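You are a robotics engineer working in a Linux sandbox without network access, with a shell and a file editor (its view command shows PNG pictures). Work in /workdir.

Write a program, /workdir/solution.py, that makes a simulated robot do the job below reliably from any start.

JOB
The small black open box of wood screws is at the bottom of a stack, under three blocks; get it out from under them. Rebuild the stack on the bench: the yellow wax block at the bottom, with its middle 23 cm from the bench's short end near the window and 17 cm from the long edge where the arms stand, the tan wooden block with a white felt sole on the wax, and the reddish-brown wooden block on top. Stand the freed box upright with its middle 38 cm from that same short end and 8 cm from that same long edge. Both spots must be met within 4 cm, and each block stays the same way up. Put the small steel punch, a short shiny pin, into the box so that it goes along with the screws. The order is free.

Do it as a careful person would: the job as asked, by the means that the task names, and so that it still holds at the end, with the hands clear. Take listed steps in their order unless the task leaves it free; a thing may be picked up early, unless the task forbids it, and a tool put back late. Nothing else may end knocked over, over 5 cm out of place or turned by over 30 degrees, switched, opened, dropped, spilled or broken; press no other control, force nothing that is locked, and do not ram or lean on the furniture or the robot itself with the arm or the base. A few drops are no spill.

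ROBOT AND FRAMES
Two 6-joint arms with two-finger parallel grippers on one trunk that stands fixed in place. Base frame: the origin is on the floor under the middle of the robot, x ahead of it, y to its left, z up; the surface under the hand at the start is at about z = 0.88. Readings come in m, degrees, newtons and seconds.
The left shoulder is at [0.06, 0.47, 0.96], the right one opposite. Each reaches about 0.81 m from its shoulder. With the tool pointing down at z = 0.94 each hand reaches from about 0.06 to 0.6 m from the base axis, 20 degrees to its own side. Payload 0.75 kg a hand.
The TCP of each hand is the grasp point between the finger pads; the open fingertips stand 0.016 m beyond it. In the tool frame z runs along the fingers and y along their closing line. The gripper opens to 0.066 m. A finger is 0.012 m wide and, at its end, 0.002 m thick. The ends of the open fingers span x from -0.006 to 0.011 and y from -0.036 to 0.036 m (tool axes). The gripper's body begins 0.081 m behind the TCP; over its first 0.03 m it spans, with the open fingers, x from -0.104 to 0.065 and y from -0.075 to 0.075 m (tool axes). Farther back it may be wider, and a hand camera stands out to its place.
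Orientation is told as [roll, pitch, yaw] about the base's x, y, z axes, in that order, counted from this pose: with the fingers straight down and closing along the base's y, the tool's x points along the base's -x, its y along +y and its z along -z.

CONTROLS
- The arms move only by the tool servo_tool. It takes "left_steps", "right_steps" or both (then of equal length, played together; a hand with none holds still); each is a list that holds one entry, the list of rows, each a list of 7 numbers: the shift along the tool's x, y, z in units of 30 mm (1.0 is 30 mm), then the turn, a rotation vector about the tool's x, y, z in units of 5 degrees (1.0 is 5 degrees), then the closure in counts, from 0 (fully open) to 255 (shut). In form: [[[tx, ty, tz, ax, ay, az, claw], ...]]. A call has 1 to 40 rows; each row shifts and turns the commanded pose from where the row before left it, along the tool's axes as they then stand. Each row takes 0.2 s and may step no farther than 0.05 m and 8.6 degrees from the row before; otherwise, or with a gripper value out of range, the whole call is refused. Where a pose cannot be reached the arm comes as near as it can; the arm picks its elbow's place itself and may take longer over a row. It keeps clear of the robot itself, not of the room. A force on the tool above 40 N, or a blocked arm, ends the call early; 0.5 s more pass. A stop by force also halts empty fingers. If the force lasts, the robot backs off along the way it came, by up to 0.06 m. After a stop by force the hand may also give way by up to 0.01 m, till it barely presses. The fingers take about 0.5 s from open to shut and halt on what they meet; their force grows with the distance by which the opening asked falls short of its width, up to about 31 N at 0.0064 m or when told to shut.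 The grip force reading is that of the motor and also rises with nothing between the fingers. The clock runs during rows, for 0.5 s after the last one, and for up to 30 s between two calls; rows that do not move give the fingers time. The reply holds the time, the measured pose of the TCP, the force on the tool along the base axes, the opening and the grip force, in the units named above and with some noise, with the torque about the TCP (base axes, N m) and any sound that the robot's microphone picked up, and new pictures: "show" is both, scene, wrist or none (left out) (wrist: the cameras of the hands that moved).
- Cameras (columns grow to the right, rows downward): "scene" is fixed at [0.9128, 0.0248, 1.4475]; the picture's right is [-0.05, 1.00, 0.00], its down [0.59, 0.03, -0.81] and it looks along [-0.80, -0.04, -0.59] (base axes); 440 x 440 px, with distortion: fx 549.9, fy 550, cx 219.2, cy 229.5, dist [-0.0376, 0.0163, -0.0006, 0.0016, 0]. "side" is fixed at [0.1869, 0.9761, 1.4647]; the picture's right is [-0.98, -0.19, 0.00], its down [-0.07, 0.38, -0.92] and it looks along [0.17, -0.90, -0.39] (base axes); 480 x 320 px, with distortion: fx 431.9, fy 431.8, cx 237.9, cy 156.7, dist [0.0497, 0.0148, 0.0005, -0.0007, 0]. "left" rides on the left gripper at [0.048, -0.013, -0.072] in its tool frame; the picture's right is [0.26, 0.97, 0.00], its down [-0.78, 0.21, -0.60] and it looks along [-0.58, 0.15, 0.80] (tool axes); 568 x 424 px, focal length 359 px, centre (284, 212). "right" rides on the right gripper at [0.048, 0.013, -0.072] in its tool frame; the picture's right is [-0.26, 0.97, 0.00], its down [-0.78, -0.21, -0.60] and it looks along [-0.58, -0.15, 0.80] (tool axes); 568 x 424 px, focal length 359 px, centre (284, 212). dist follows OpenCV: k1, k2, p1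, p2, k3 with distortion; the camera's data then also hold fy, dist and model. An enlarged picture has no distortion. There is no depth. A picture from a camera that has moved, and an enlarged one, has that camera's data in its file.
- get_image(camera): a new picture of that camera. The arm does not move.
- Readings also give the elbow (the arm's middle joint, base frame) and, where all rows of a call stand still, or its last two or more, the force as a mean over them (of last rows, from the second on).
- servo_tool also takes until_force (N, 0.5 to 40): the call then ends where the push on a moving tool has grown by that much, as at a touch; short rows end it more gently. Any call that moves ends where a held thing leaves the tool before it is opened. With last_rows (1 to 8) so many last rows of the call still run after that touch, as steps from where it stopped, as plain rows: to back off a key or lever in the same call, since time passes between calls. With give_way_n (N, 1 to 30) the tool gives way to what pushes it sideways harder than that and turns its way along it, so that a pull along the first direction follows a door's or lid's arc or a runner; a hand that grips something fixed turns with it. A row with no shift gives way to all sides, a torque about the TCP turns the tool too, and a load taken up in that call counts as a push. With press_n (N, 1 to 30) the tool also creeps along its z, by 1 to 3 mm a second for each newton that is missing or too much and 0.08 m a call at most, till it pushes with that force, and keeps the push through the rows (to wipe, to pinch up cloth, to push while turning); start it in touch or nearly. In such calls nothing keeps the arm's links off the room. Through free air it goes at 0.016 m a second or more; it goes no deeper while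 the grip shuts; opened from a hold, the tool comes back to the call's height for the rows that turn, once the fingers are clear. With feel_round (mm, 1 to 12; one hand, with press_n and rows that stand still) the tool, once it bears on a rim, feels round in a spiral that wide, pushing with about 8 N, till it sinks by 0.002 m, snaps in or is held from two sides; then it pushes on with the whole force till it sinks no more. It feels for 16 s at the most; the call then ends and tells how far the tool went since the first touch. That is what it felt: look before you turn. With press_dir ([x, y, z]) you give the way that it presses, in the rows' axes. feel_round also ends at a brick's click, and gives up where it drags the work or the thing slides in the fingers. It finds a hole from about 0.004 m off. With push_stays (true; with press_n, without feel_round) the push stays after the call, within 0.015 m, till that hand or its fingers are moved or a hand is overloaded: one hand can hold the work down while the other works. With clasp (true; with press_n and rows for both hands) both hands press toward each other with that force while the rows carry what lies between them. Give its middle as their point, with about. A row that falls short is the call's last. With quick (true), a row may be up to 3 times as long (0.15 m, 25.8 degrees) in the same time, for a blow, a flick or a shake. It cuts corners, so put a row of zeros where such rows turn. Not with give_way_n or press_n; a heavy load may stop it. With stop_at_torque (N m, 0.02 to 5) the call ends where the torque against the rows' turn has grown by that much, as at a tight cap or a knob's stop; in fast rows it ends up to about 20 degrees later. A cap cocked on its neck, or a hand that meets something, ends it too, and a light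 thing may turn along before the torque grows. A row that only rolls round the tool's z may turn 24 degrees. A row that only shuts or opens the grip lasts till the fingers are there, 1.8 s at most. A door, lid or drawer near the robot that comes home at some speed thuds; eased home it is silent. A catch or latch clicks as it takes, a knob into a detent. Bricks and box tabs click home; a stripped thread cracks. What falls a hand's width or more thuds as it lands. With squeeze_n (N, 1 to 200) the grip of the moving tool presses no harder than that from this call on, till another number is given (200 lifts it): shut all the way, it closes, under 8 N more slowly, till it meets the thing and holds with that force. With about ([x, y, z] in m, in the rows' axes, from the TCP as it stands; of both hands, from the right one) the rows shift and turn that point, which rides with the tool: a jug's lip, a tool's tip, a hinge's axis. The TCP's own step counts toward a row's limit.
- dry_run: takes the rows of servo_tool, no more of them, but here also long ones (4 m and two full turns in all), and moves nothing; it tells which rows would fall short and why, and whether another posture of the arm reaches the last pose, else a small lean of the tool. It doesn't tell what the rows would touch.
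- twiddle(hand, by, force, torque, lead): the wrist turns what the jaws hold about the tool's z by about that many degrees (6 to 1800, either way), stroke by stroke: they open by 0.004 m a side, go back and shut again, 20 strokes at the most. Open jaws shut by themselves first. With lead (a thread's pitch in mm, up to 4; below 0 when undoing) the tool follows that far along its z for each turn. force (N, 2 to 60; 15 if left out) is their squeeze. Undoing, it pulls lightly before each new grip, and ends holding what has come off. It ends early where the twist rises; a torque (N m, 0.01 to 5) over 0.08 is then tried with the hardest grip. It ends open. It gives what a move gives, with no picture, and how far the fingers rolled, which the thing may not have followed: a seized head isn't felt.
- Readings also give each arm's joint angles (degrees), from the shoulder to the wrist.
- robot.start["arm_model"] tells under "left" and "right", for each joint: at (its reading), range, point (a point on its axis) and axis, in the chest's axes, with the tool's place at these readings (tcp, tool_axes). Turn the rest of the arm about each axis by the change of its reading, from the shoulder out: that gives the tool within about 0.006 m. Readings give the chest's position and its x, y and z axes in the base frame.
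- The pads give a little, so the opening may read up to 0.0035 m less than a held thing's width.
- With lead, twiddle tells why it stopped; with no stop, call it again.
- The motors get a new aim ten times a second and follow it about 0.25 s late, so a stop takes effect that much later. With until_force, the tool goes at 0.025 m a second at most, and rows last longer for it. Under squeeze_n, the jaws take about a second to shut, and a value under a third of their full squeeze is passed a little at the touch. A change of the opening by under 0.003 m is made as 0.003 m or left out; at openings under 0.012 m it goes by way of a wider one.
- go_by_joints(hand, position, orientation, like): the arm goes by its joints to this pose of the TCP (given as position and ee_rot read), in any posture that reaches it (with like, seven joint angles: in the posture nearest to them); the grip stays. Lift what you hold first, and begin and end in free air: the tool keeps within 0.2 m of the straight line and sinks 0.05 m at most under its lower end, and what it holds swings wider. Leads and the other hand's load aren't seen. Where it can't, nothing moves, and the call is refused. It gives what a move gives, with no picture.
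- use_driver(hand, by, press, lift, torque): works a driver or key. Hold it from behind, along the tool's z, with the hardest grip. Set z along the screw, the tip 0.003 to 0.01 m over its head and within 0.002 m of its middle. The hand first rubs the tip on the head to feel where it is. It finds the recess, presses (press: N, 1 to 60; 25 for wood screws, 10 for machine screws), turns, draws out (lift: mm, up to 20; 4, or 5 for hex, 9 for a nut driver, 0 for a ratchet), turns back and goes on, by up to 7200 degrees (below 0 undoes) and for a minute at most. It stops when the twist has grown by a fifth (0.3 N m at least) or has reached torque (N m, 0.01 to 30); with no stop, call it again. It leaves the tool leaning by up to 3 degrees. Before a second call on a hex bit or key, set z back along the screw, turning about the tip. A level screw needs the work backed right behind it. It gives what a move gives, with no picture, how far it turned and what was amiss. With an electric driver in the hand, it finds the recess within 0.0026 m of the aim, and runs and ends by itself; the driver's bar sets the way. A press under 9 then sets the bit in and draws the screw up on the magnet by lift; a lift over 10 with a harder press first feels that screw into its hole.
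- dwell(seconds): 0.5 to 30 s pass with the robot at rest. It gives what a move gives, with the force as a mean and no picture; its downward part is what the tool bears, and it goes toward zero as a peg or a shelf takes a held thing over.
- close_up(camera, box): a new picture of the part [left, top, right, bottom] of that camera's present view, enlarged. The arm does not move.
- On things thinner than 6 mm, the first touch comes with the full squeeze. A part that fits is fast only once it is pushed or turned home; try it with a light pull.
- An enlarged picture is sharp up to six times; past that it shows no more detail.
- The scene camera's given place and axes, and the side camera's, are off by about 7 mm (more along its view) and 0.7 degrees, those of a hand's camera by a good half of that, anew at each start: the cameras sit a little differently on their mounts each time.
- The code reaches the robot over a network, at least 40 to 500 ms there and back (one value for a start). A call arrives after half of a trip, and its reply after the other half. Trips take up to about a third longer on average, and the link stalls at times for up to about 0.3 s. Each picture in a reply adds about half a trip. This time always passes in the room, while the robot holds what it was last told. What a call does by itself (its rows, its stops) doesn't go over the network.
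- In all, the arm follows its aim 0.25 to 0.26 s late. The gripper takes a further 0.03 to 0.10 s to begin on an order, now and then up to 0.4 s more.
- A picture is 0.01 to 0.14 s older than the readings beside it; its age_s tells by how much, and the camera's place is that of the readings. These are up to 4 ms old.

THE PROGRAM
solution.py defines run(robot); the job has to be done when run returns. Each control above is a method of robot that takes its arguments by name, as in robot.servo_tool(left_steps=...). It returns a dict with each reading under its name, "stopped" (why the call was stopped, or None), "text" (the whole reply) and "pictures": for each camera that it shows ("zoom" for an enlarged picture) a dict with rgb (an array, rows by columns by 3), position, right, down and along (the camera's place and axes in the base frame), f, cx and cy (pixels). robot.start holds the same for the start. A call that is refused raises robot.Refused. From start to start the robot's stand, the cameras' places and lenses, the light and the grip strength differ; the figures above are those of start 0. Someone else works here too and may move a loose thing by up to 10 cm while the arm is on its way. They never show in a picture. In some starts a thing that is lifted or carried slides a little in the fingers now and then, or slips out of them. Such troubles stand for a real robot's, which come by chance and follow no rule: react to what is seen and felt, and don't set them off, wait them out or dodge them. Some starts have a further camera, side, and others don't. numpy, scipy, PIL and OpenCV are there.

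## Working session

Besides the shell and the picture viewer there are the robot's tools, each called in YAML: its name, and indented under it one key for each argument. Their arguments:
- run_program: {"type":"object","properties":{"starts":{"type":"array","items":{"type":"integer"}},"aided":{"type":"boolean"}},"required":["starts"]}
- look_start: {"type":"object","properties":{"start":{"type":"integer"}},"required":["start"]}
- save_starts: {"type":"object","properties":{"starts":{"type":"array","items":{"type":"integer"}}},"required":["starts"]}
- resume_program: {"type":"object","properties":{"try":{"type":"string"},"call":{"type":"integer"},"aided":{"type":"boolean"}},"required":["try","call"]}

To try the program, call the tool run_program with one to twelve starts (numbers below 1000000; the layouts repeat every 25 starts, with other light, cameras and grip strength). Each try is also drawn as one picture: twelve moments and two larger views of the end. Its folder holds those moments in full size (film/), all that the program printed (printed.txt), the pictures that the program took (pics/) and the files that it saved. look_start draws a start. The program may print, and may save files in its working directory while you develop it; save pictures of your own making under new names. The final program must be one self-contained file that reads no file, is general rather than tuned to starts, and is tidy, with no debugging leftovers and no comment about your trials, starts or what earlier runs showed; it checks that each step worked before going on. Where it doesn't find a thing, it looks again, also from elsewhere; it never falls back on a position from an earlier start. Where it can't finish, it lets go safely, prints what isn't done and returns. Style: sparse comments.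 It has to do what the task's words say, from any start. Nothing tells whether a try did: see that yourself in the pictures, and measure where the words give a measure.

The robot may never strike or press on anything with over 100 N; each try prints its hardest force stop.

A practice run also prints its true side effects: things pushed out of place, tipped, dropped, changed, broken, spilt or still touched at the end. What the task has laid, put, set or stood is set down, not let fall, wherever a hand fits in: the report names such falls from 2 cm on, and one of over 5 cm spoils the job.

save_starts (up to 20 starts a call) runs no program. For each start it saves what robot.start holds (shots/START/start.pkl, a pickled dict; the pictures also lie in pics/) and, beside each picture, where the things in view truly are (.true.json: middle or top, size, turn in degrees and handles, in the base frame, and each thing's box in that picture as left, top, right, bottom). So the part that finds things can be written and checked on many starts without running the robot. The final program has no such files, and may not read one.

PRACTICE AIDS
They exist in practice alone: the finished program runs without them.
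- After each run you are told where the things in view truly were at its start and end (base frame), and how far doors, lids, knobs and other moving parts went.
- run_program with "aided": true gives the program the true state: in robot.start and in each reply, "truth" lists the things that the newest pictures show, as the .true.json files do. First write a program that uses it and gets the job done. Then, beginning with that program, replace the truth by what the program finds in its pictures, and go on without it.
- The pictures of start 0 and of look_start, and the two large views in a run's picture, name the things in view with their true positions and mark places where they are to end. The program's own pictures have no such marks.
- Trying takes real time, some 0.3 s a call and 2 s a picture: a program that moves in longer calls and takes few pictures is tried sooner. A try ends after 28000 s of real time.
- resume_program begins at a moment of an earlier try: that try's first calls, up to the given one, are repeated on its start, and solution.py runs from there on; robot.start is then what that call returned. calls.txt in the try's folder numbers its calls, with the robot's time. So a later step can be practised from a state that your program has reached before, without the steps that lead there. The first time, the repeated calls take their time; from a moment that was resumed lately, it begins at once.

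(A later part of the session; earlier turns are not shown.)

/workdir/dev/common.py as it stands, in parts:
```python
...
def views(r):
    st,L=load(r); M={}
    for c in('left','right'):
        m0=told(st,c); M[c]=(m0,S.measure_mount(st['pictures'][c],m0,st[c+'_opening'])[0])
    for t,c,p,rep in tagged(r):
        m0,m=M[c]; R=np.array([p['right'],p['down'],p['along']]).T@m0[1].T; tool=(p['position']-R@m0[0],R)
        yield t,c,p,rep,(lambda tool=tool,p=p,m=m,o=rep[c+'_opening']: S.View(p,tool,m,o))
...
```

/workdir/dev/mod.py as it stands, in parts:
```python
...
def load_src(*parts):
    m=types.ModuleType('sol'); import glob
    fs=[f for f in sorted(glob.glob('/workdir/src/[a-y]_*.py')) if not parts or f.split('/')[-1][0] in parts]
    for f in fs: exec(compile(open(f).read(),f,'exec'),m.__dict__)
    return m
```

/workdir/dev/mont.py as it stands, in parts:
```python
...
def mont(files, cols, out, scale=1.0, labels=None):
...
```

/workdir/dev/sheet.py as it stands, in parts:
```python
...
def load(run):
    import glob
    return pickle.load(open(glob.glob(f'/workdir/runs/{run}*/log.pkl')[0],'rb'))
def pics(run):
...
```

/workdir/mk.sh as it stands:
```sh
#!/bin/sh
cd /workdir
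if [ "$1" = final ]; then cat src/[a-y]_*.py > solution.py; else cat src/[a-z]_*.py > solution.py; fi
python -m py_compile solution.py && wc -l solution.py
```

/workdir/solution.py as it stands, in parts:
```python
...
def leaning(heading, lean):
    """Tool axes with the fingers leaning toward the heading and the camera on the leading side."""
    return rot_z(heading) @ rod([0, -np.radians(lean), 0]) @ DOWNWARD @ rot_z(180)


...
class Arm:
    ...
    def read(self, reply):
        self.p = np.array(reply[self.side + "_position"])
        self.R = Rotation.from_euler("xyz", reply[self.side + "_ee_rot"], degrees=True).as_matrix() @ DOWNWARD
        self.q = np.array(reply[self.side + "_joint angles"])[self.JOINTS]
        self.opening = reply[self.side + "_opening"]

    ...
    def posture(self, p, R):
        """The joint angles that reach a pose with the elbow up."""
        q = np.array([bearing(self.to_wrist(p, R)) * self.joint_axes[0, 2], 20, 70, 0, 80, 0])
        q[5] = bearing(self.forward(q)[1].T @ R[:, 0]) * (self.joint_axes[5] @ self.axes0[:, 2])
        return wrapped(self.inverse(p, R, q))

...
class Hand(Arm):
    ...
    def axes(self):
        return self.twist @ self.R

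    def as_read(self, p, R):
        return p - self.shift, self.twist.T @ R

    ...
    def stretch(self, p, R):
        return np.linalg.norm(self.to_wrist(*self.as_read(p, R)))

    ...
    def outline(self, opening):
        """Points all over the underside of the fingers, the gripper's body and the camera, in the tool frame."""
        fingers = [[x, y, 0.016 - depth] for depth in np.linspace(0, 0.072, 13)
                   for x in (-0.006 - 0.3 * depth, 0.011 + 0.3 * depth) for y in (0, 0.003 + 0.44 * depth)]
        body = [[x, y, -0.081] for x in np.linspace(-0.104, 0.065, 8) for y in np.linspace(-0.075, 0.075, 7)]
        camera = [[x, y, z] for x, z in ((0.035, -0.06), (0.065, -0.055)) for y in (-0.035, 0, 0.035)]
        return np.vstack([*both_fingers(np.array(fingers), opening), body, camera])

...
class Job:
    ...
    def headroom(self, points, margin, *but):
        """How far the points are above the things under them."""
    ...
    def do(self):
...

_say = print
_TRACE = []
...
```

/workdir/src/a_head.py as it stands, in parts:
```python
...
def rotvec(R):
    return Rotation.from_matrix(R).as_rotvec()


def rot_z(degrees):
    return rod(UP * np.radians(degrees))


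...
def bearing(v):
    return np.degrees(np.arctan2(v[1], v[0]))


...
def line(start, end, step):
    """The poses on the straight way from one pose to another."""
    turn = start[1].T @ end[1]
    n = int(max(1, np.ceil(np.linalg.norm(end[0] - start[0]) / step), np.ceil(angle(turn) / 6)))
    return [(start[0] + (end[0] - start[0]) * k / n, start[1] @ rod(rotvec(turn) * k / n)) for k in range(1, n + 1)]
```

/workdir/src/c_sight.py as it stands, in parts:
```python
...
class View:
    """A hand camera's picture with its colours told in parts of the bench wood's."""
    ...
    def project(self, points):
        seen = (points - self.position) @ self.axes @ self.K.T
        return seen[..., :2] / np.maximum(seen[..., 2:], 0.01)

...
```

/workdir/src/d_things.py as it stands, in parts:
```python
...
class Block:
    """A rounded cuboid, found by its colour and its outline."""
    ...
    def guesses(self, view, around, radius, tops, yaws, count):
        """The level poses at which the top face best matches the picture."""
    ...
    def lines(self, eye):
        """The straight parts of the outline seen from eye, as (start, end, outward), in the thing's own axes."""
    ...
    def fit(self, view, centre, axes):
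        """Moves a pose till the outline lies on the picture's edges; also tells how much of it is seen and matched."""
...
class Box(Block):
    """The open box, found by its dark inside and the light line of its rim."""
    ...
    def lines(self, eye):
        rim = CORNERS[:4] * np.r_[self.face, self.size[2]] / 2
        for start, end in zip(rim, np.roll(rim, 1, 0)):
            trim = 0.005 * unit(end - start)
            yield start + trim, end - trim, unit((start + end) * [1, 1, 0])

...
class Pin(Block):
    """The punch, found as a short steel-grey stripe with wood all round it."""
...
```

run_program:
  starts: [9,10,11,12,13,14,15,16]
  aided: true

```text
start 9: the program crashed; ended at 235 s after 149 calls; force stops 0; side effects: none; picture: runs/008_start9/film.png
truly, at the start (base frame, m): beeswax block middle [0.48, 0.03, 0.985], turned -90.0 degrees; assembly end top [0.625, 0.295, 0.88], turned -90.0 degrees; waxing block middle [0.48, 0.03, 0.961], turned -90.0 degrees; cherry block middle [0.48, 0.03, 0.94], turned -90.0 degrees; box of wood screws middle [0.48, 0.03, 0.906], turned 0.0 degrees; centre punch middle [0.404, 0.15, 0.885], turned -90.0 degrees; near stile middle [0.59, 0.008, 0.885], turned 180.0 degrees
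truly, at the end (base frame, m): beeswax block middle [0.446, -0.12, 0.892], turned -92.0 degrees; assembly end top [0.625, 0.295, 0.88], turned -90.0 degrees; waxing block middle [0.447, -0.119, 0.916], turned -92.0 degrees; cherry block middle [0.45, -0.117, 0.936], turned -92.0 degrees; box of wood screws middle [0.358, 0.023, 0.906], turned 0.0 degrees; centre punch middle [0.356, 0.023, 0.888], turned -92.0 degrees; drying sticker middle [0.585, 0.515, 0.889], turned -90.0 degrees; back panel insert middle [0.655, 0.415, 0.9], turned -1.0 degrees
calls 148 t=235 fails at ; 95 t=152 > search punch
Traceback (most recent call last):
  File "solution.py", line 1186, in run
    c = np.array(T["assembly end"].get("top", T["assembly end"]["centre"]))[:2] - [0.35, 0.64]
                                              ~~~~~~~~~~~~~~~~~^^^^^^^^^^
KeyError: 'centre'

start 10: the program crashed; ended at 243 s after 139 calls; force stops 0; side effects: wax block tipped; wax block was dropped, not set down; beeswax block was let fall 9 cm into its place; picture: runs/008_start10/film.png
truly, at the start (base frame, m): beeswax block middle [0.43, 0.03, 0.985], turned -90.0 degrees; assembly end top [0.575, 0.295, 0.88], turned -90.0 degrees; waxing block middle [0.43, 0.03, 0.961], turned -90.0 degrees; cherry block middle [0.43, 0.03, 0.94], turned -90.0 degrees; box of wood screws middle [0.43, 0.03, 0.906], turned 0.0 degrees; centre punch middle [0.354, 0.15, 0.885], turned -90.0 degrees; near stile middle [0.54, 0.007, 0.885], turned 180.0 degrees
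truly, at the end (base frame, m): beeswax block middle [0.395, -0.106, 0.892], turned 74.0 degrees; waxing block middle [0.396, -0.1, 0.916], turned -107.0 degrees; cherry block middle [0.397, -0.098, 0.936], turned -106.0 degrees; box of wood screws middle [0.301, 0.04, 0.906], turned 0.0 degrees; centre punch middle [0.359, 0.088, 0.885], turned -108.0 degrees; back panel insert middle [0.605, 0.415, 0.9], turned -1.0 degrees; drying sticker middle [0.535, 0.515, 0.889], turned -90.0 degrees; back panel insert middle [0.621, 0.403, 0.903], turned 2.0 degrees; near stile middle [0.54, 0.007, 0.885], turned 180.0 degrees
Not done: stand the box on its spot; put the punch into the box (the punch lies where it can't be gripped).
calls 138 t=243 fails at 26,85,133; !![22 t=48.4] stopped in row 17 (right hand): the held thing left t; 26 t=53 > search wax block; 85 t=153 > search box; 89 t=162 > search punch; !![128 t=224.3] stopped in row 14 (left hand): the held thing left; 133 t=233 > search punch
Traceback (most recent call last):
  File "solution.py", line 1186, in run
    c = np.array(T["assembly end"].get("top", T["assembly end"]["centre"]))[:2] - [0.35, 0.64]
                                              ~~~~~~~~~~~~~~~~~^^^^^^^^^^
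KeyError: 'centre'

start 11: the program crashed; ended at 245 s after 149 calls; force stops 0; side effects: none; picture: runs/008_start11/film.png
truly, at the start (base frame, m): beeswax block middle [0.48, -0.02, 0.985], turned -90.0 degrees; assembly end top [0.625, 0.245, 0.88], turned -90.0 degrees; waxing block middle [0.48, -0.02, 0.961], turned -90.0 degrees; cherry block middle [0.48, -0.02, 0.94], turned -90.0 degrees; box of wood screws middle [0.48, -0.02, 0.906], turned 0.0 degrees; centre punch middle [0.404, 0.1, 0.885], turned -90.0 degrees; near stile middle [0.59, -0.042, 0.885], turned 180.0 degrees
truly, at the end (base frame, m): beeswax block middle [0.444, -0.166, 0.892], turned -90.0 degrees; assembly end top [0.625, 0.245, 0.88], turned -90.0 degrees; waxing block middle [0.447, -0.162, 0.916], turned -90.0 degrees; cherry block middle [0.447, -0.16, 0.936], turned -89.0 degrees; box of wood screws middle [0.356, -0.023, 0.906], turned 1.0 degrees; centre punch middle [0.362, -0.026, 0.888], turned -89.0 degrees; drying sticker middle [0.585, 0.465, 0.889], turned -90.0 degrees; back panel insert middle [0.655, 0.365, 0.9], turned -1.0 degrees; back panel insert middle [0.671, 0.353, 0.903], turned 2.0 degrees
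calls 148 t=245 fails at ; 83 t=136 > search punch
Traceback (most recent call last):
  File "solution.py", line 1186, in run
    c = np.array(T["assembly end"].get("top", T["assembly end"]["centre"]))[:2] - [0.35, 0.64]
                                              ~~~~~~~~~~~~~~~~~^^^^^^^^^^
KeyError: 'centre'

start 12: the program crashed; ended at 250 s after 156 calls; force stops 0; side effects: none; picture: runs/008_start12/film.png
truly, at the start (base frame, m): beeswax block middle [0.43, 0.03, 0.985], turned -90.0 degrees; assembly end top [0.575, 0.295, 0.88], turned -90.0 degrees; waxing block middle [0.43, 0.03, 0.961], turned -90.0 degrees; cherry block middle [0.43, 0.03, 0.94], turned -90.0 degrees; box of wood screws middle [0.43, 0.03, 0.906], turned 0.0 degrees; centre punch middle [0.354, 0.15, 0.885], turned -90.0 degrees; near stile middle [0.54, 0.007, 0.885], turned 180.0 degrees; back panel insert middle [0.605, 0.415, 0.9], turned -1.0 degrees; back panel insert middle [0.621, 0.403, 0.903], turned 2.0 degrees
truly, at the end (base frame, m): beeswax block middle [0.391, -0.115, 0.892], turned -86.0 degrees; waxing block middle [0.397, -0.111, 0.916], turned -86.0 degrees; cherry block middle [0.396, -0.11, 0.936], turned -86.0 degrees; box of wood screws middle [0.296, 0.024, 0.906], turned 1.0 degrees; centre punch middle [0.297, 0.02, 0.888], turned -92.0 degrees; near stile middle [0.54, 0.007, 0.885], turned 180.0 degrees
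calls 155 t=250 fails at ; !![22 t=44.5] stopped in row 11 (right hand): the held thing left t; 101 t=164 > search punch
Traceback (most recent call last):
  File "solution.py", line 1186, in run
    c = np.array(T["assembly end"].get("top", T["assembly end"]["centre"]))[:2] - [0.35, 0.64]
                                              ~~~~~~~~~~~~~~~~~^^^^^^^^^^
KeyError: 'centre'

start 13: the program crashed; ended at 241 s after 146 calls; force stops 0; side effects: none; picture: runs/008_start13/film.png
truly, at the start (base frame, m): beeswax block middle [0.43, -0.02, 0.985], turned -90.0 degrees; assembly end top [0.575, 0.245, 0.88], turned -90.0 degrees; waxing block middle [0.43, -0.02, 0.961], turned -90.0 degrees; cherry block middle [0.43, -0.02, 0.94], turned -90.0 degrees; box of wood screws middle [0.43, -0.02, 0.906], turned 0.0 degrees; centre punch middle [0.354, 0.1, 0.885], turned -90.0 degrees; near stile middle [0.54, -0.042, 0.885], turned 180.0 degrees
truly, at the end (base frame, m): beeswax block middle [0.396, -0.172, 0.892], turned -91.0 degrees; assembly end top [0.575, 0.245, 0.88], turned -90.0 degrees; waxing block middle [0.397, -0.17, 0.916], turned -91.0 degrees; cherry block middle [0.399, -0.169, 0.936], turned -90.0 degrees; box of wood screws middle [0.302, -0.026, 0.906], turned 0.0 degrees; centre punch middle [0.308, -0.028, 0.888], turned -91.0 degrees; back panel insert middle [0.605, 0.365, 0.9], turned -1.0 degrees; back panel insert middle [0.621, 0.353, 0.903], turned 2.0 degrees; near stile middle [0.54, -0.042, 0.885], turned 180.0 degrees
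calls 145 t=241 fails at 22; 80 t=133 > search punch
Traceback (most recent call last):
  File "solution.py", line 1186, in run
    c = np.array(T["assembly end"].get("top", T["assembly end"]["centre"]))[:2] - [0.35, 0.64]
                                              ~~~~~~~~~~~~~~~~~^^^^^^^^^^
KeyError: 'centre'

start 14: the program crashed; ended at 248 s after 134 calls; force stops 0; side effects: none; picture: runs/008_start14/film.png
truly, at the start (base frame, m): beeswax block middle [0.43, 0.03, 0.985], turned -90.0 degrees; assembly end top [0.575, 0.295, 0.88], turned -90.0 degrees; waxing block middle [0.43, 0.03, 0.961], turned -90.0 degrees; cherry block middle [0.43, 0.03, 0.94], turned -90.0 degrees; box of wood screws middle [0.43, 0.03, 0.906], turned 0.0 degrees; centre punch middle [0.354, 0.15, 0.885], turned -90.0 degrees; near stile middle [0.54, 0.008, 0.885], turned 180.0 degrees
truly, at the end (base frame, m): beeswax block middle [0.391, -0.11, 0.892], turned -91.0 degrees; assembly end top [0.575, 0.295, 0.88], turned -90.0 degrees; waxing block middle [0.393, -0.107, 0.916], turned -92.0 degrees; cherry block middle [0.398, -0.106, 0.936], turned -92.0 degrees; box of wood screws middle [0.303, 0.043, 0.906], turned 0.0 degrees; centre punch middle [0.306, 0.042, 0.888], turned -90.0 degrees; back panel insert middle [0.605, 0.415, 0.9], turned -1.0 degrees; back panel insert middle [0.621, 0.403, 0.903], turned 2.0 degrees; near stile middle [0.54, 0.008, 0.885], turned 180.0 degrees
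calls 133 t=247 fails at ; 78 t=149 > search punch
Traceback (most recent call last):
  File "solution.py", line 1186, in run
    c = np.array(T["assembly end"].get("top", T["assembly end"]["centre"]))[:2] - [0.35, 0.64]
                                              ~~~~~~~~~~~~~~~~~^^^^^^^^^^
KeyError: 'centre'

start 15: the program crashed; ended at 259 s after 149 calls; force stops 0; side effects: none; picture: runs/008_start15/film.png
truly, at the start (base frame, m): beeswax block middle [0.48, -0.02, 0.985], turned -90.0 degrees; assembly end top [0.625, 0.245, 0.88], turned -90.0 degrees; waxing block middle [0.48, -0.02, 0.961], turned -90.0 degrees; cherry block middle [0.48, -0.02, 0.94], turned -90.0 degrees; box of wood screws middle [0.48, -0.02, 0.906], turned 0.0 degrees; centre punch middle [0.404, 0.1, 0.885], turned -90.0 degrees; near stile middle [0.59, -0.043, 0.885], turned 180.0 degrees
truly, at the end (base frame, m): beeswax block middle [0.438, -0.158, 0.892], turned -85.0 degrees; assembly end top [0.625, 0.245, 0.88], turned -90.0 degrees; waxing block middle [0.438, -0.156, 0.916], turned -85.0 degrees; cherry block middle [0.437, -0.156, 0.936], turned -85.0 degrees; box of wood screws middle [0.351, -0.017, 0.906], turned 1.0 degrees; centre punch middle [0.35, -0.023, 0.888], turned -88.0 degrees; drying sticker middle [0.585, 0.465, 0.889], turned -90.0 degrees; back panel insert middle [0.655, 0.365, 0.9], turned -1.0 degrees; back panel insert middle [0.671, 0.353, 0.903], turned 2.0 degrees
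calls 148 t=259 fails at ; 80 t=140 > search punch
Traceback (most recent call last):
  File "solution.py", line 1186, in run
    c = np.array(T["assembly end"].get("top", T["assembly end"]["centre"]))[:2] - [0.35, 0.64]
                                              ~~~~~~~~~~~~~~~~~^^^^^^^^^^
KeyError: 'centre'

start 16: the program crashed; ended at 226 s after 145 calls; force stops 0; side effects: none; picture: runs/008_start16/film.png
truly, at the start (base frame, m): beeswax block middle [0.43, 0.03, 0.985], turned -90.0 degrees; assembly end top [0.575, 0.295, 0.88], turned -90.0 degrees; waxing block middle [0.43, 0.03, 0.961], turned -90.0 degrees; cherry block middle [0.43, 0.03, 0.94], turned -90.0 degrees; box of wood screws middle [0.43, 0.03, 0.906], turned 0.0 degrees; centre punch middle [0.354, 0.15, 0.885], turned -90.0 degrees; near stile middle [0.54, 0.007, 0.885], turned 180.0 degrees; back panel insert middle [0.605, 0.415, 0.9], turned -1.0 degrees; back panel insert middle [0.621, 0.403, 0.903], turned 2.0 degrees
truly, at the end (base frame, m): beeswax block middle [0.393, -0.12, 0.892], turned -91.0 degrees; waxing block middle [0.394, -0.119, 0.916], turned -91.0 degrees; cherry block middle [0.394, -0.118, 0.936], turned -90.0 degrees; box of wood screws middle [0.307, 0.024, 0.906], turned 0.0 degrees; centre punch middle [0.307, 0.021, 0.888], turned -90.0 degrees; back panel insert middle [0.605, 0.415, 0.9], turned -1.0 degrees; back panel insert middle [0.621, 0.403, 0.903], turned 2.0 degrees; near stile middle [0.54, 0.007, 0.885], turned 180.0 degrees
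calls 144 t=226 fails at ; 86 t=141 > search punch
Traceback (most recent call last):
  File "solution.py", line 1186, in run
    c = np.array(T["assembly end"].get("top", T["assembly end"]["centre"]))[:2] - [0.35, 0.64]
                                              ~~~~~~~~~~~~~~~~~^^^^^^^^^^
KeyError: 'centre'
```

```bash
cd /workdir && sed -i 's/np.array(T\["assembly end"\].get("top", T\["assembly end"\]\["centre"\]))/np.array(T["assembly end"]["top"])/' src/z_record.py && ./mk.sh
```

```text
1192 solution.py
```

run_program:
  starts: [10,12]
  aided: true

```text
start 10: the program ran to its end; ended at 246 s after 145 calls; force stops 0; side effects: none; picture: runs/009_start10/film.png
truly, at the start (base frame, m): beeswax block middle [0.43, 0.03, 0.985], turned -90.0 degrees; assembly end top [0.575, 0.295, 0.88], turned -90.0 degrees; waxing block middle [0.43, 0.03, 0.961], turned -90.0 degrees; cherry block middle [0.43, 0.03, 0.94], turned -90.0 degrees; box of wood screws middle [0.43, 0.03, 0.906], turned 0.0 degrees; centre punch middle [0.354, 0.15, 0.885], turned -90.0 degrees; near stile middle [0.54, 0.007, 0.885], turned 180.0 degrees
truly, at the end (base frame, m): beeswax block middle [0.391, -0.104, 0.892], turned -88.0 degrees; waxing block middle [0.392, -0.102, 0.916], turned -87.0 degrees; cherry block middle [0.394, -0.101, 0.936], turned -87.0 degrees; box of wood screws middle [0.298, 0.039, 0.906], turned 0.0 degrees; centre punch middle [0.3, 0.038, 0.888], turned -91.0 degrees; back panel insert middle [0.605, 0.415, 0.9], turned -1.0 degrees; drying sticker middle [0.535, 0.515, 0.889], turned -90.0 degrees; back panel insert middle [0.621, 0.403, 0.903], turned 2.0 degrees; near stile middle [0.54, 0.007, 0.885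], turned 180.0 degrees
calls 144 t=246 fails at ; 86 t=151 > search punch
wax (-4 11) tan (1 2 24) red (2 1 20) box (-7 4) punch (2 -1 -18)

start 12: the program ran to its end; ended at 72 s after 39 calls; force stops 0; side effects: none; picture: runs/009_start12/film.png
truly, at the start (base frame, m): beeswax block middle [0.43, 0.03, 0.985], turned -90.0 degrees; assembly end top [0.575, 0.295, 0.88], turned -90.0 degrees; waxing block middle [0.43, 0.03, 0.961], turned -90.0 degrees; cherry block middle [0.43, 0.03, 0.94], turned -90.0 degrees; box of wood screws middle [0.43, 0.03, 0.906], turned 0.0 degrees; centre punch middle [0.354, 0.15, 0.885], turned -90.0 degrees; near stile middle [0.54, 0.007, 0.885], turned 180.0 degrees; back panel insert middle [0.605, 0.415, 0.9], turned -1.0 degrees; back panel insert middle [0.621, 0.403, 0.903], turned 2.0 degrees
truly, at the end (base frame, m): beeswax block middle [0.39, -0.117, 0.892], turned -86.0 degrees; assembly end top [0.575, 0.295, 0.88], turned -90.0 degrees; waxing block middle [0.43, 0.03, 0.961], turned -90.0 degrees; cherry block middle [0.43, 0.03, 0.94], turned -90.0 degrees; box of wood screws middle [0.43, 0.03, 0.906], turned 0.0 degrees; centre punch middle [0.354, 0.15, 0.885], turned -90.0 degrees; back panel insert middle [0.605, 0.415, 0.9], turned -1.0 degrees; drying sticker middle [0.535, 0.515, 0.889], turned -90.0 degrees; back panel insert middle [0.621, 0.403, 0.903], turned 2.0 degrees; near stile middle [0.54, 0.007, 0.885], turned 180.0 degrees
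Not done: rebuild the stack; stand the box on its spot; put the punch into the box (the tan block lies where it can't be gripped).
calls 38 t=72 fails at ; 
wax (-5 -2) tan (40 147 69) red (0 0 -21) box (125 -5) punch (-76 120 -21)
```

```bash
cd /workdir && ls runs/008_start10 runs/008_start10/film; ls runs/008_start10/pics | head -30 | tr '\n' ' '; echo; sed -n 15,40p runs/008_start10/calls.txt | tr '\n' ';'; echo; ls runs/008_start12/pics | head -30 | tr '\n' ' '; echo; sed -n 15,45p runs/008_start12/calls.txt | tr '\n' ';'; echo; cat runs/009_start12/trace.txt | cut -c1-170
```

```text
runs/008_start10:
calls.txt
film
film.png
pics
printed.txt
solution.py

runs/008_start10/film:
00_0s.png
01_28s.png
02_48s.png
03_62s.png
04_84s.png
05_103s.png
06_123s.png
07_147s.png
08_175s.png
09_195s.png
10_229s.png
11_243s.png
000_left.json 000_left.png 000_right.json 000_right.png 000_scene.json 000_scene.png 000_side.json 000_side.png 004_right.json 004_right.png 006_right.json 006_right.png 009_right.json 009_right.png 011_right.json 011_right.png 014_right.json 014_right.png 016_right.json 016_right.png 022_right.json 022_right.png 025_right.json 025_right.png 032_right.json 032_right.png 035_right.json 035_right.png 038_right.json 038_right.png 
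15 36.1 s servo_tool;16 37.2 s servo_tool;17 38.4 s servo_tool;18 38.6 s get_image;19 40.7 s servo_tool;20 41.0 s get_image;21 43.5 s servo_tool;22 48.4 s servo_tool;23 50.1 s servo_tool;24 52.2 s servo_tool;25 53.4 s servo_tool;26 53.6 s get_image;27 55.6 s servo_tool;28 55.9 s get_image;29 62.0 s servo_tool;30 62.2 s get_image;31 65.9 s servo_tool;32 66.2 s get_image;33 68.9 s servo_tool;34 70.1 s servo_tool;35 70.3 s get_image;36 72.6 s servo_tool;37 72.9 s get_image;38 74.5 s servo_tool;39 75.6 s servo_tool;40 75.8 s get_image;
000_left.json 000_left.png 000_right.json 000_right.png 000_scene.json 000_scene.png 000_side.json 000_side.png 004_right.json 004_right.png 006_right.json 006_right.png 009_right.json 009_right.png 011_right.json 011_right.png 014_right.json 014_right.png 016_right.json 016_right.png 022_right.json 022_right.png 025_right.json 025_right.png 033_right.json 033_right.png 037_right.json 037_right.png 040_right.json 040_right.png 
15 34.3 s servo_tool;16 35.3 s servo_tool;17 36.3 s servo_tool;18 36.5 s get_image;19 38.7 s servo_tool;20 38.8 s get_image;21 41.0 s servo_tool;22 44.5 s servo_tool;23 46.1 s servo_tool;24 48.4 s servo_tool;25 49.8 s servo_tool;26 49.9 s get_image;27 52.3 s servo_tool;28 53.4 s servo_tool;29 54.4 s servo_tool;30 54.5 s get_image;31 56.8 s servo_tool;32 56.9 s get_image;33 59.4 s servo_tool;34 64.7 s servo_tool;35 65.7 s servo_tool;36 66.7 s servo_tool;37 66.9 s get_image;38 68.5 s servo_tool;39 69.7 s servo_tool;40 70.7 s servo_tool;41 72.0 s servo_tool;42 73.2 s servo_tool;43 74.2 s servo_tool;44 75.7 s servo_tool;45 77.7 s servo_tool;
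3   track wax block r ok (434 33 1001) yaw 87 q 0.64 (0.78, 0.76) tw [-0.5  0.3  0. ] err (4 3 16) -3 tilt 0
3   scan wax block True 0.64 (0.78, 0.76)
5   track wax block r ok (429 36 989) yaw 87 q 0.87 (0.83, 1.0) tw [-1.7  0.5 -0. ] err (-1 6 4) -3 tilt 0
5 t=11 > find_corner 
7   border 0.93 (221 -346 880) -4.5
9   border 0.94 (224 -353 880) -4.5
11   border 0.97 (221 -82 880) -3.0
11 t=26 > restack wax block
13   track wax block r ok (430 32 995) yaw 87 q 0.88 (0.78, 1.0) tw [-2.2  0.3 -0. ] err (0 2 10) -3 tilt 0
18   track wax block r ok (429 34 989) yaw 87 q 0.85 (0.82, 1.0) tw [-2.4  0.5 -0. ] err (-1 4 4) -3 tilt 0
20   track wax block r ok (429 34 990) yaw 87 q 0.86 (0.83, 1.0) tw [-2.3  0.2 -0. ] err (-1 4 5) -3 tilt 0
20   align wax block True h=0.032 at (429 29 1030) lean 35
22   track wax block r ok (430 34 989) yaw 87 q 0.82 (0.67, 1.0) tw [-2.3  0.6 -0. ] err (-0 4 4) -3 tilt 0
22   align wax block True h=0.000 at (429 30 1002) lean 35
23   grasp wax block True 47.4 at (429 30 999)
25   track wax block r ok (390 -121 910) yaw 90 q 0.68 (0.71, 0.78) tw [-2.3  0.6 -0. ] tilt 1 err (1 -1 1) -4 tilt 1
31   touch_down  True (1 2 -1) open 47.4
35   track wax block r ok (392 -118 894) yaw 91 q 0.85 (0.83, 1.0) tw [-1.   0.5  0. ] err (2 -1 2) -3 tilt 0
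35 t=61 > restack tan block
37   track tan block r ok (431 36 967) yaw 87 q 0.75 (0.8, 1.0) tw [-1.1 -0.1 -0. ] err (1 6 6) -3 tilt 0
37 t=65 > clear_hands 
true corner (225 -345)
```

View /workdir/runs/008_start10/film.png

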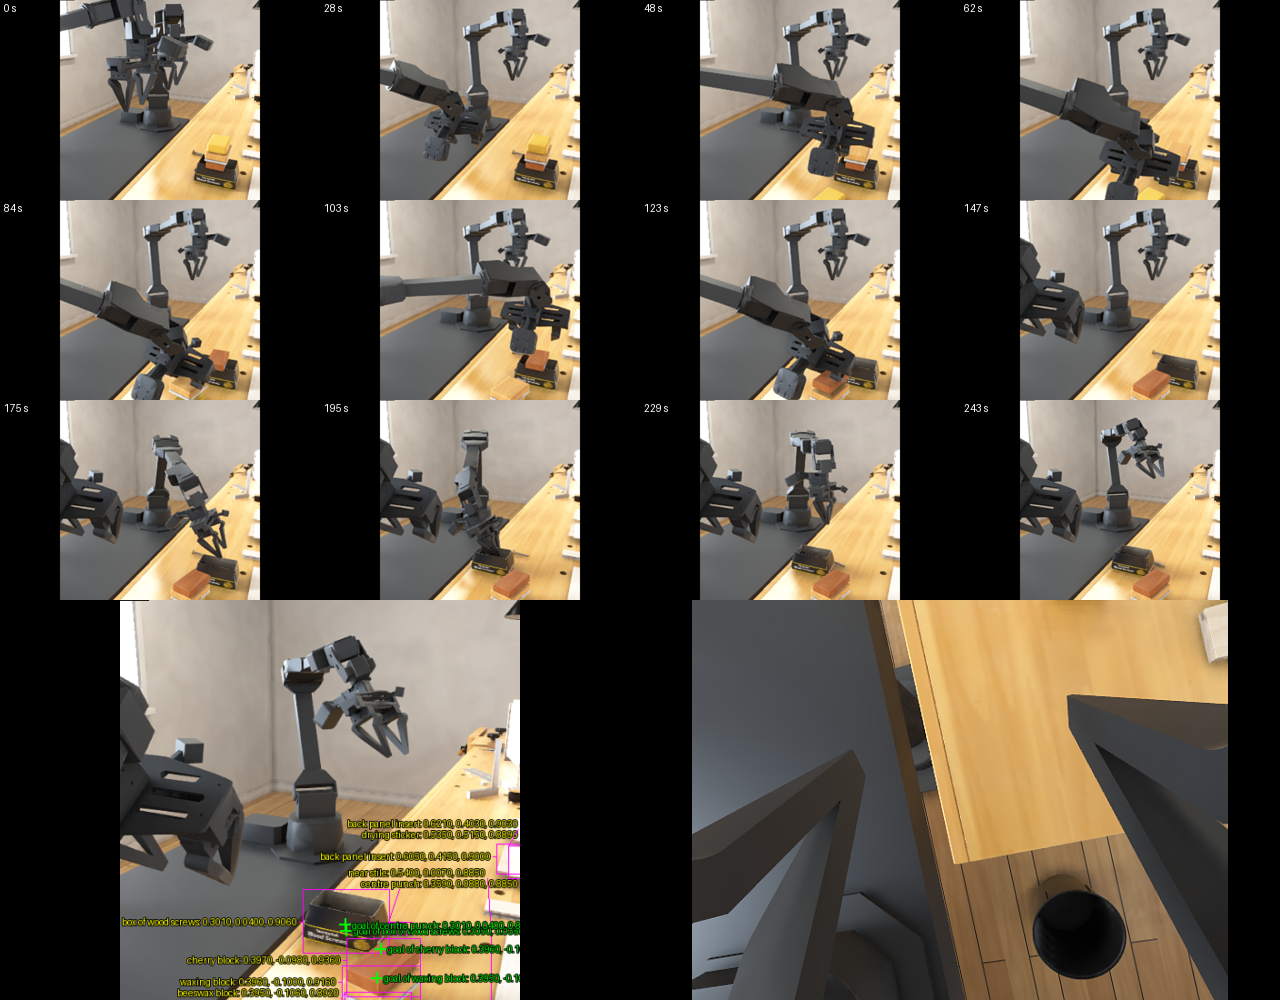

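```bash
cd /workdir/dev && cat mont.py && python - <<'E'
import cv2,glob,json
from mont import mont
ims=[];labs=[]
for r,lo,hi in(('008_start10',25,52),('008_start12',25,41)):
    for f in sorted(glob.glob(f'/workdir/runs/{r}/pics/*_right.png')):
        n=int(f.split('/')[-1][:3])
        if lo<=n<=hi:
            ims.append(cv2.imread(f)); j=json.load(open(f[:-3]+'json')); labs.append(f'{r[4:]} {n}')
            t=glob.glob(f[:-4]+'.true.json')
            print(r,n,j.get('position'), t)
mont(ims,4,'o.png',0.55,labs)
E
```

```text
import cv2, numpy as np, sys
def mont(files, cols, out, scale=1.0, labels=None):
    ims=[cv2.imread(f) if isinstance(f,str) else f for f in files]
    ims=[cv2.resize(i,None,fx=scale,fy=scale,interpolation=cv2.INTER_AREA if scale<1 else cv2.INTER_CUBIC) for i in ims]
    h=max(i.shape[0] for i in ims); w=max(i.shape[1] for i in ims)
    rows=(len(ims)+cols-1)//cols
    M=np.zeros((rows*h,cols*w,3),np.uint8)
    for k,i in enumerate(ims):
        r,c=divmod(k,cols); M[r*h:r*h+i.shape[0],c*w:c*w+i.shape[1]]=i
        cv2.putText(M,str(labels[k] if labels else k),(c*w+4,r*h+16),0,0.5,(0,0,255),1)
    cv2.imwrite(out,M)
if __name__=='__main__':
    mont(sys.argv[4:],int(sys.argv[2]),sys.argv[1],float(sys.argv[3]),[f.split('/')[-1] for f in sys.argv[4:]])
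008_start10 25 [0.4438, 0.0206, 1.0848] []
008_start10 32 [0.4227, -0.0845, 1.1494] []
008_start10 35 [0.4429, -0.0487, 1.1515] []
008_start10 38 [0.4099, -0.1356, 1.0562] []
008_start10 40 [0.4394, 0.0044, 1.1336] []
008_start10 44 [0.4452, 0.0222, 1.0966] []
008_start10 46 [0.4457, 0.0203, 1.0567] []
008_start10 50 [0.446, 0.0205, 1.0628] []
008_start12 25 [0.4427, 0.0246, 1.0862] []
008_start12 33 [0.4247, -0.0501, 1.1779] []
008_start12 37 [0.4326, -0.0151, 1.1184] []
008_start12 40 [0.4312, -0.0136, 1.0845] []
```

View /workdir/dev/o.png

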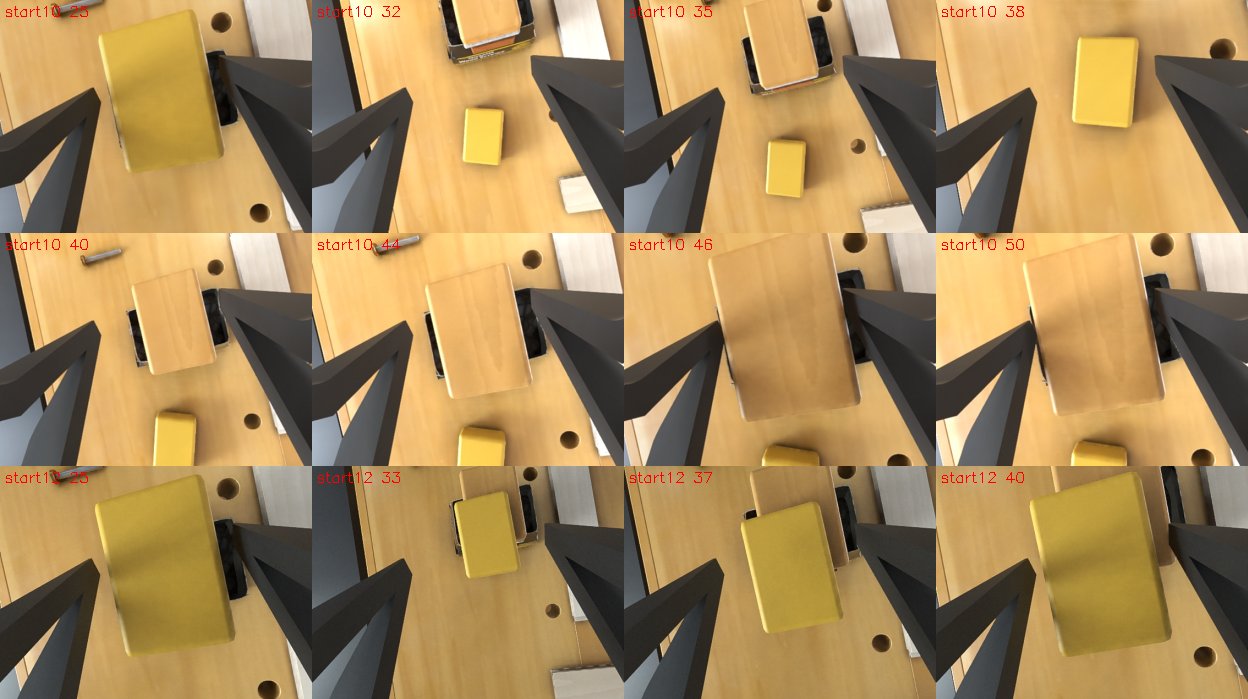

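```bash
cd /workdir/dev && cat mod.py && cat > replay.py <<'E'
import sys,pickle,glob,types,numpy as np
np.set_printoptions(precision=3,suppress=True,linewidth=190)
class Stop(BaseException): pass
class Fake:
    class Refused(Exception): pass
    def __init__(s,run,upto=10**9):
        s.start,s.log=pickle.load(open(glob.glob(f'/workdir/runs/{run}*/log.pkl')[0],'rb')); s.n=0; s.upto=upto
    def __getattr__(s,name):
        def call(**k):
            if s.n>=min(s.upto,len(s.log)): raise Stop()
            n,kk,r=s.log[s.n]; s.n+=1
            if n!=name: print('diverged at',s.n,n,name); raise Stop()
            if 'refused' in r: raise s.Refused(r['refused'])
            return r
        return call
def replay(run,upto=10**9,own=True):
    if own:
        src=open(glob.glob(f'/workdir/runs/{run}*/solution.py')[0]).read()
        src=src.split('_say = print')[0]
    else:
        src=''.join(open(f).read() for f in sorted(glob.glob('/workdir/src/[a-y]_*.py')))
    M=types.ModuleType('sol'); exec(compile(src,'sol','exec'),M.__dict__)
    F=Fake(run,upto); J=M.Job(F)
    try: J.do()
    except (Stop,M.Trouble) as e: print('stop',F.n,repr(e))
    return M,J,F
E
python - <<'E'
from replay import *
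M,J,F=replay('009_start12')
b=J.tan; h=J.right
for t in J.things: print(t.name,t.centre,t.seen,t.yaw)
for lean in (35,28,41):
    R=b.axes@M.leaning(0,lean); p=b.centre+b.axes@[-0.008*np.sin(np.radians(lean)),0,0.0165+0.006-0.012]
    pts=p+h.outline(0.066)@R.T
    print(lean,h.stretch(p,R),J.headroom(pts,0.004,b),h.posture(*h.as_read(p,R)),pts[:,2].min())
print(h.limits)
E
```

```text
import types,sys
def load_src(*parts):
    m=types.ModuleType('sol'); import glob
    fs=[f for f in sorted(glob.glob('/workdir/src/[a-y]_*.py')) if not parts or f.split('/')[-1][0] in parts]
    for f in fs: exec(compile(open(f).read(),f,'exec'),m.__dict__)
    return m
stop 37 Trouble("the tan block lies where it can't be gripped")
wax block [ 0.392 -0.118  0.894] True 90.64692299572022
tan block [0.431 0.036 0.967] True 87.47783510020875
reddish-brown block [0.434 0.033 0.957] False 0.0
box [0.434 0.033 0.922] False 0.0
punch None False 0.0
35 0.5596666269806536 -0.0043637484023960615 [ 46.326  37.848  56.248  26.762  60.041 130.68 ] 0.9610196940307666
28 0.579357781012602 -0.004759847938124118 [ 47.797  42.581  45.227  19.448  70.134 137.244] 0.9606235944950385
41 0.5435613110601227 -0.0038275645331732333 [ 45.1    35.09   63.635  34.627  53.044 123.416] 0.9615558778999894
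[[-175.  175.]
 [-104.   70.]
 [   2.  178.]
 [-175.  175.]
 [-105.  126.]
 [-175.  175.]]
```

```bash
cd /workdir/dev && python - <<'E'
from replay import *
import cv2
from mont import mont
st,L=pickle.load(open('/workdir/runs/009_start10/log.pkl','rb'))
for i,(n,k,r) in enumerate(L[:45]):
    if n=='get_image': print(i+1,end=' ')
print()
a=cv2.imread('/workdir/runs/008_start10/pics/038_right.png')[40:260,210:400]
tr=open('/workdir/runs/009_start10/trace.txt').read().split('\n')
k=[int(l.split()[0]) for l in tr if 'track wax' in l]
print(k)
b=L[k[-1]-1][2]['pictures']['right']['rgb'][...,::-1][40:260,200:390]
c=L[k[1]-1][2]['pictures']['right']['rgb'][...,::-1][40:260,200:390]
def st_(x):
    x=x.astype(np.float32); m=np.median(x[80:140,80:110],axis=(0,1))
    return np.clip((cv2.GaussianBlur(x,(0,0),1.2)-m)*8+128,0,255).astype(np.uint8)
mont([a,b.copy(),c.copy(),st_(a),st_(b),st_(c)],3,'o.png',2)
E
```

```text
3 5 7 9 11 13 17 19 22 27 36 38 41 43 
[3, 5, 13, 17, 19, 22, 27, 36]
```

View /workdir/dev/o.png

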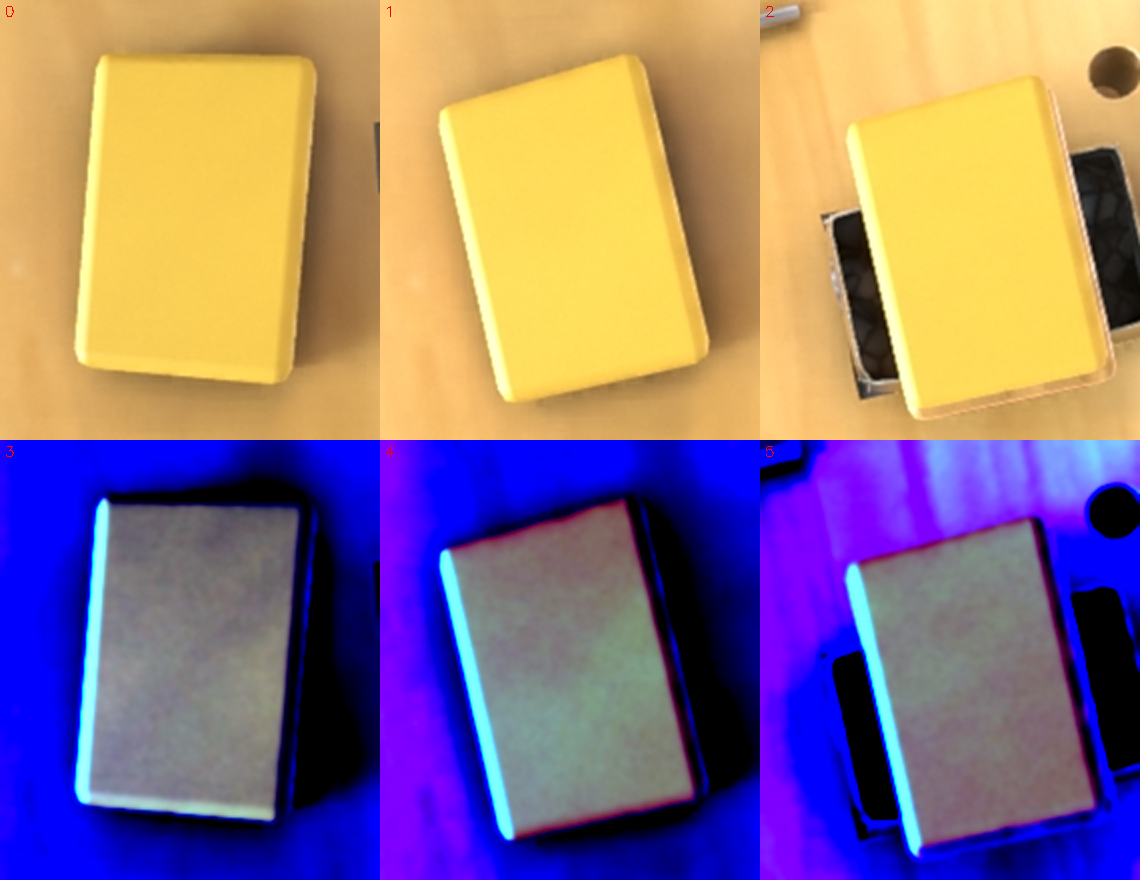

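```bash
cd /workdir/dev && cat > look.py <<'E'
"""helpers on recorded runs of the full program"""
import pickle,glob,cv2,numpy as np
from mod import load_src
from mont import mont
S=load_src()
np.set_printoptions(precision=3,suppress=True,linewidth=190)
NAMES={"wax": "beeswax block", "tan": "waxing block", "red": "cherry block", "box": "box of wood screws", "punch": "centre punch"}
def rundir(run): return sorted(glob.glob(f'/workdir/runs/{run}')+glob.glob(f'/workdir/runs/{run}_*'))[0]
_c={}
def data(run):
    if run not in _c:
        _c.clear(); d=rundir(run); _c[run]=(pickle.load(open(d+'/log.pkl','rb')),{v[0]:v for v in pickle.load(open(d+'/views.pkl','rb'))},open(d+'/trace.txt').read().split('\n') if glob.glob(d+'/trace.txt') else open(d+'/printed.txt').read().split('\n'))
    return _c[run]
def view(run,n):
    (st,L),V,_=data(run); _,side,tool,mount,op,truth=V[n][:6]; p=L[n-1][2]['pictures'][side]
    return S.View(p,tool,mount,op),p['rgb'][...,::-1].copy(),truth
def things():
    return dict(wax=S.Block("wax block", [0.070, 0.048, 0.024], 0.003, S.waxy),tan=S.Block("tan block", [0.080, 0.056, 0.024], 0.003, S.tan, stands_out=0.0),red=S.Block("reddish-brown block", [0.085, 0.045, 0.017], 0.0005, S.reddish, trust=0.25),box=S.Box("box", [0.112, 0.072, 0.052], rim=[0.097, 0.058]),punch=S.Pin("punch", [0.053, 0.013, 0.010]))
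def draw(im,view,th,c,A,col=(0,255,0)):
    for a,b,_ in th.lines((view.position-c)@A):
        uv=view.project(c+np.array([a,b])@A.T); cv2.line(im,np.int32(uv[0]*16),np.int32(uv[1]*16),col,1,16,4)
def show(items,cols=3,sc=0.7):
    mont([view(r,n)[1] for r,n in items],cols,'/workdir/dev/o.png',sc,[f'{r} {n}' for r,n in items])
E
python - <<'E'
from look import *
ims=[]
for run,n,name,c,yaw in(('007_start0',45,'tan',(478,34,956),-92),('007_start0',101,'box',(480,35,900),-1),('007_start3',27,'wax',(442,-130,908),98)):
    v,im,tr=view(run,n); th=things()[name]; th.centre=np.array(c)/1000; th.axes=S.rot_z(yaw)
    draw(im,v,th,th.centre,th.axes,(255,0,0))
    G=th.guesses(v,th.centre,0.03,th.top+np.arange(-0.015,0.016,0.005),yaw+np.arange(-12,13,4),4)
    F=[th.fit(v,g[1],g[2]) for g in G]
    for g,f in zip(G,F): print(name,round(g[0],2),g[1],round(S.bearing(g[2][:,0])),'->',f[0],np.degrees(S.rotvec(f[1]@g[2].T)).round(1),round(f[2],2),round(f[3],2))
    f=max(F,key=lambda f:f[3]); draw(im,v,th,f[0],f[1]); ims.append(im)
mont(ims,3,'o.png',0.9)
E
```

```text
tan 0.7 [0.475 0.034 0.956] -92 -> [0.477 0.033 0.955] [ 3.6 -2.4 -1.2] 0.85 0.42
tan 0.61 [0.479 0.035 0.961] -92 -> [0.478 0.034 0.957] [ 4.2  4.7 -1.1] 0.76 0.49
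tan 0.55 [0.475 0.036 0.966] -92 -> [0.476 0.037 0.965] [-0.1  0.2  0.7] 0.66 0.59
tan 0.5 [0.477 0.035 0.951] -92 -> [0.477 0.034 0.953] [ 4.6  1.  -1.3] 0.88 0.34
box 0.72 [0.481 0.016 0.905] 3 -> [0.481 0.012 0.905] [-9.  -1.7 -1. ] 0.95 0.52
box 0.72 [0.479 0.017 0.91 ] 3 -> [0.481 0.012 0.906] [-8.9 -1.9 -1. ] 0.95 0.5
box 0.67 [0.48  0.017 0.9  ] 3 -> [0.481 0.016 0.901] [-0.6 -1.3 -0.7] 1.0 0.43
box 0.61 [0.478 0.016 0.895] 3 -> [0.479 0.016 0.893] [-0.3 -2.4 -0.9] 1.0 0.41
wax 0.41 [ 0.442 -0.129  0.908] 98 -> [ 0.442 -0.13   0.907] [ 2.9  1.8 -0.5] 0.71 0.36
wax 0.37 [ 0.444 -0.131  0.913] 98 -> [ 0.442 -0.13   0.908] [ 0.7 -0.  -1.3] 0.74 0.43
wax 0.35 [ 0.44  -0.129  0.903] 98 -> [ 0.441 -0.129  0.905] [ 2.8 -1.7 -2.5] 0.9 0.21
wax 0.27 [ 0.439 -0.131  0.913] 86 -> [ 0.441 -0.131  0.909] [ 0.5 -5.4  7.3] 0.88 0.21
```

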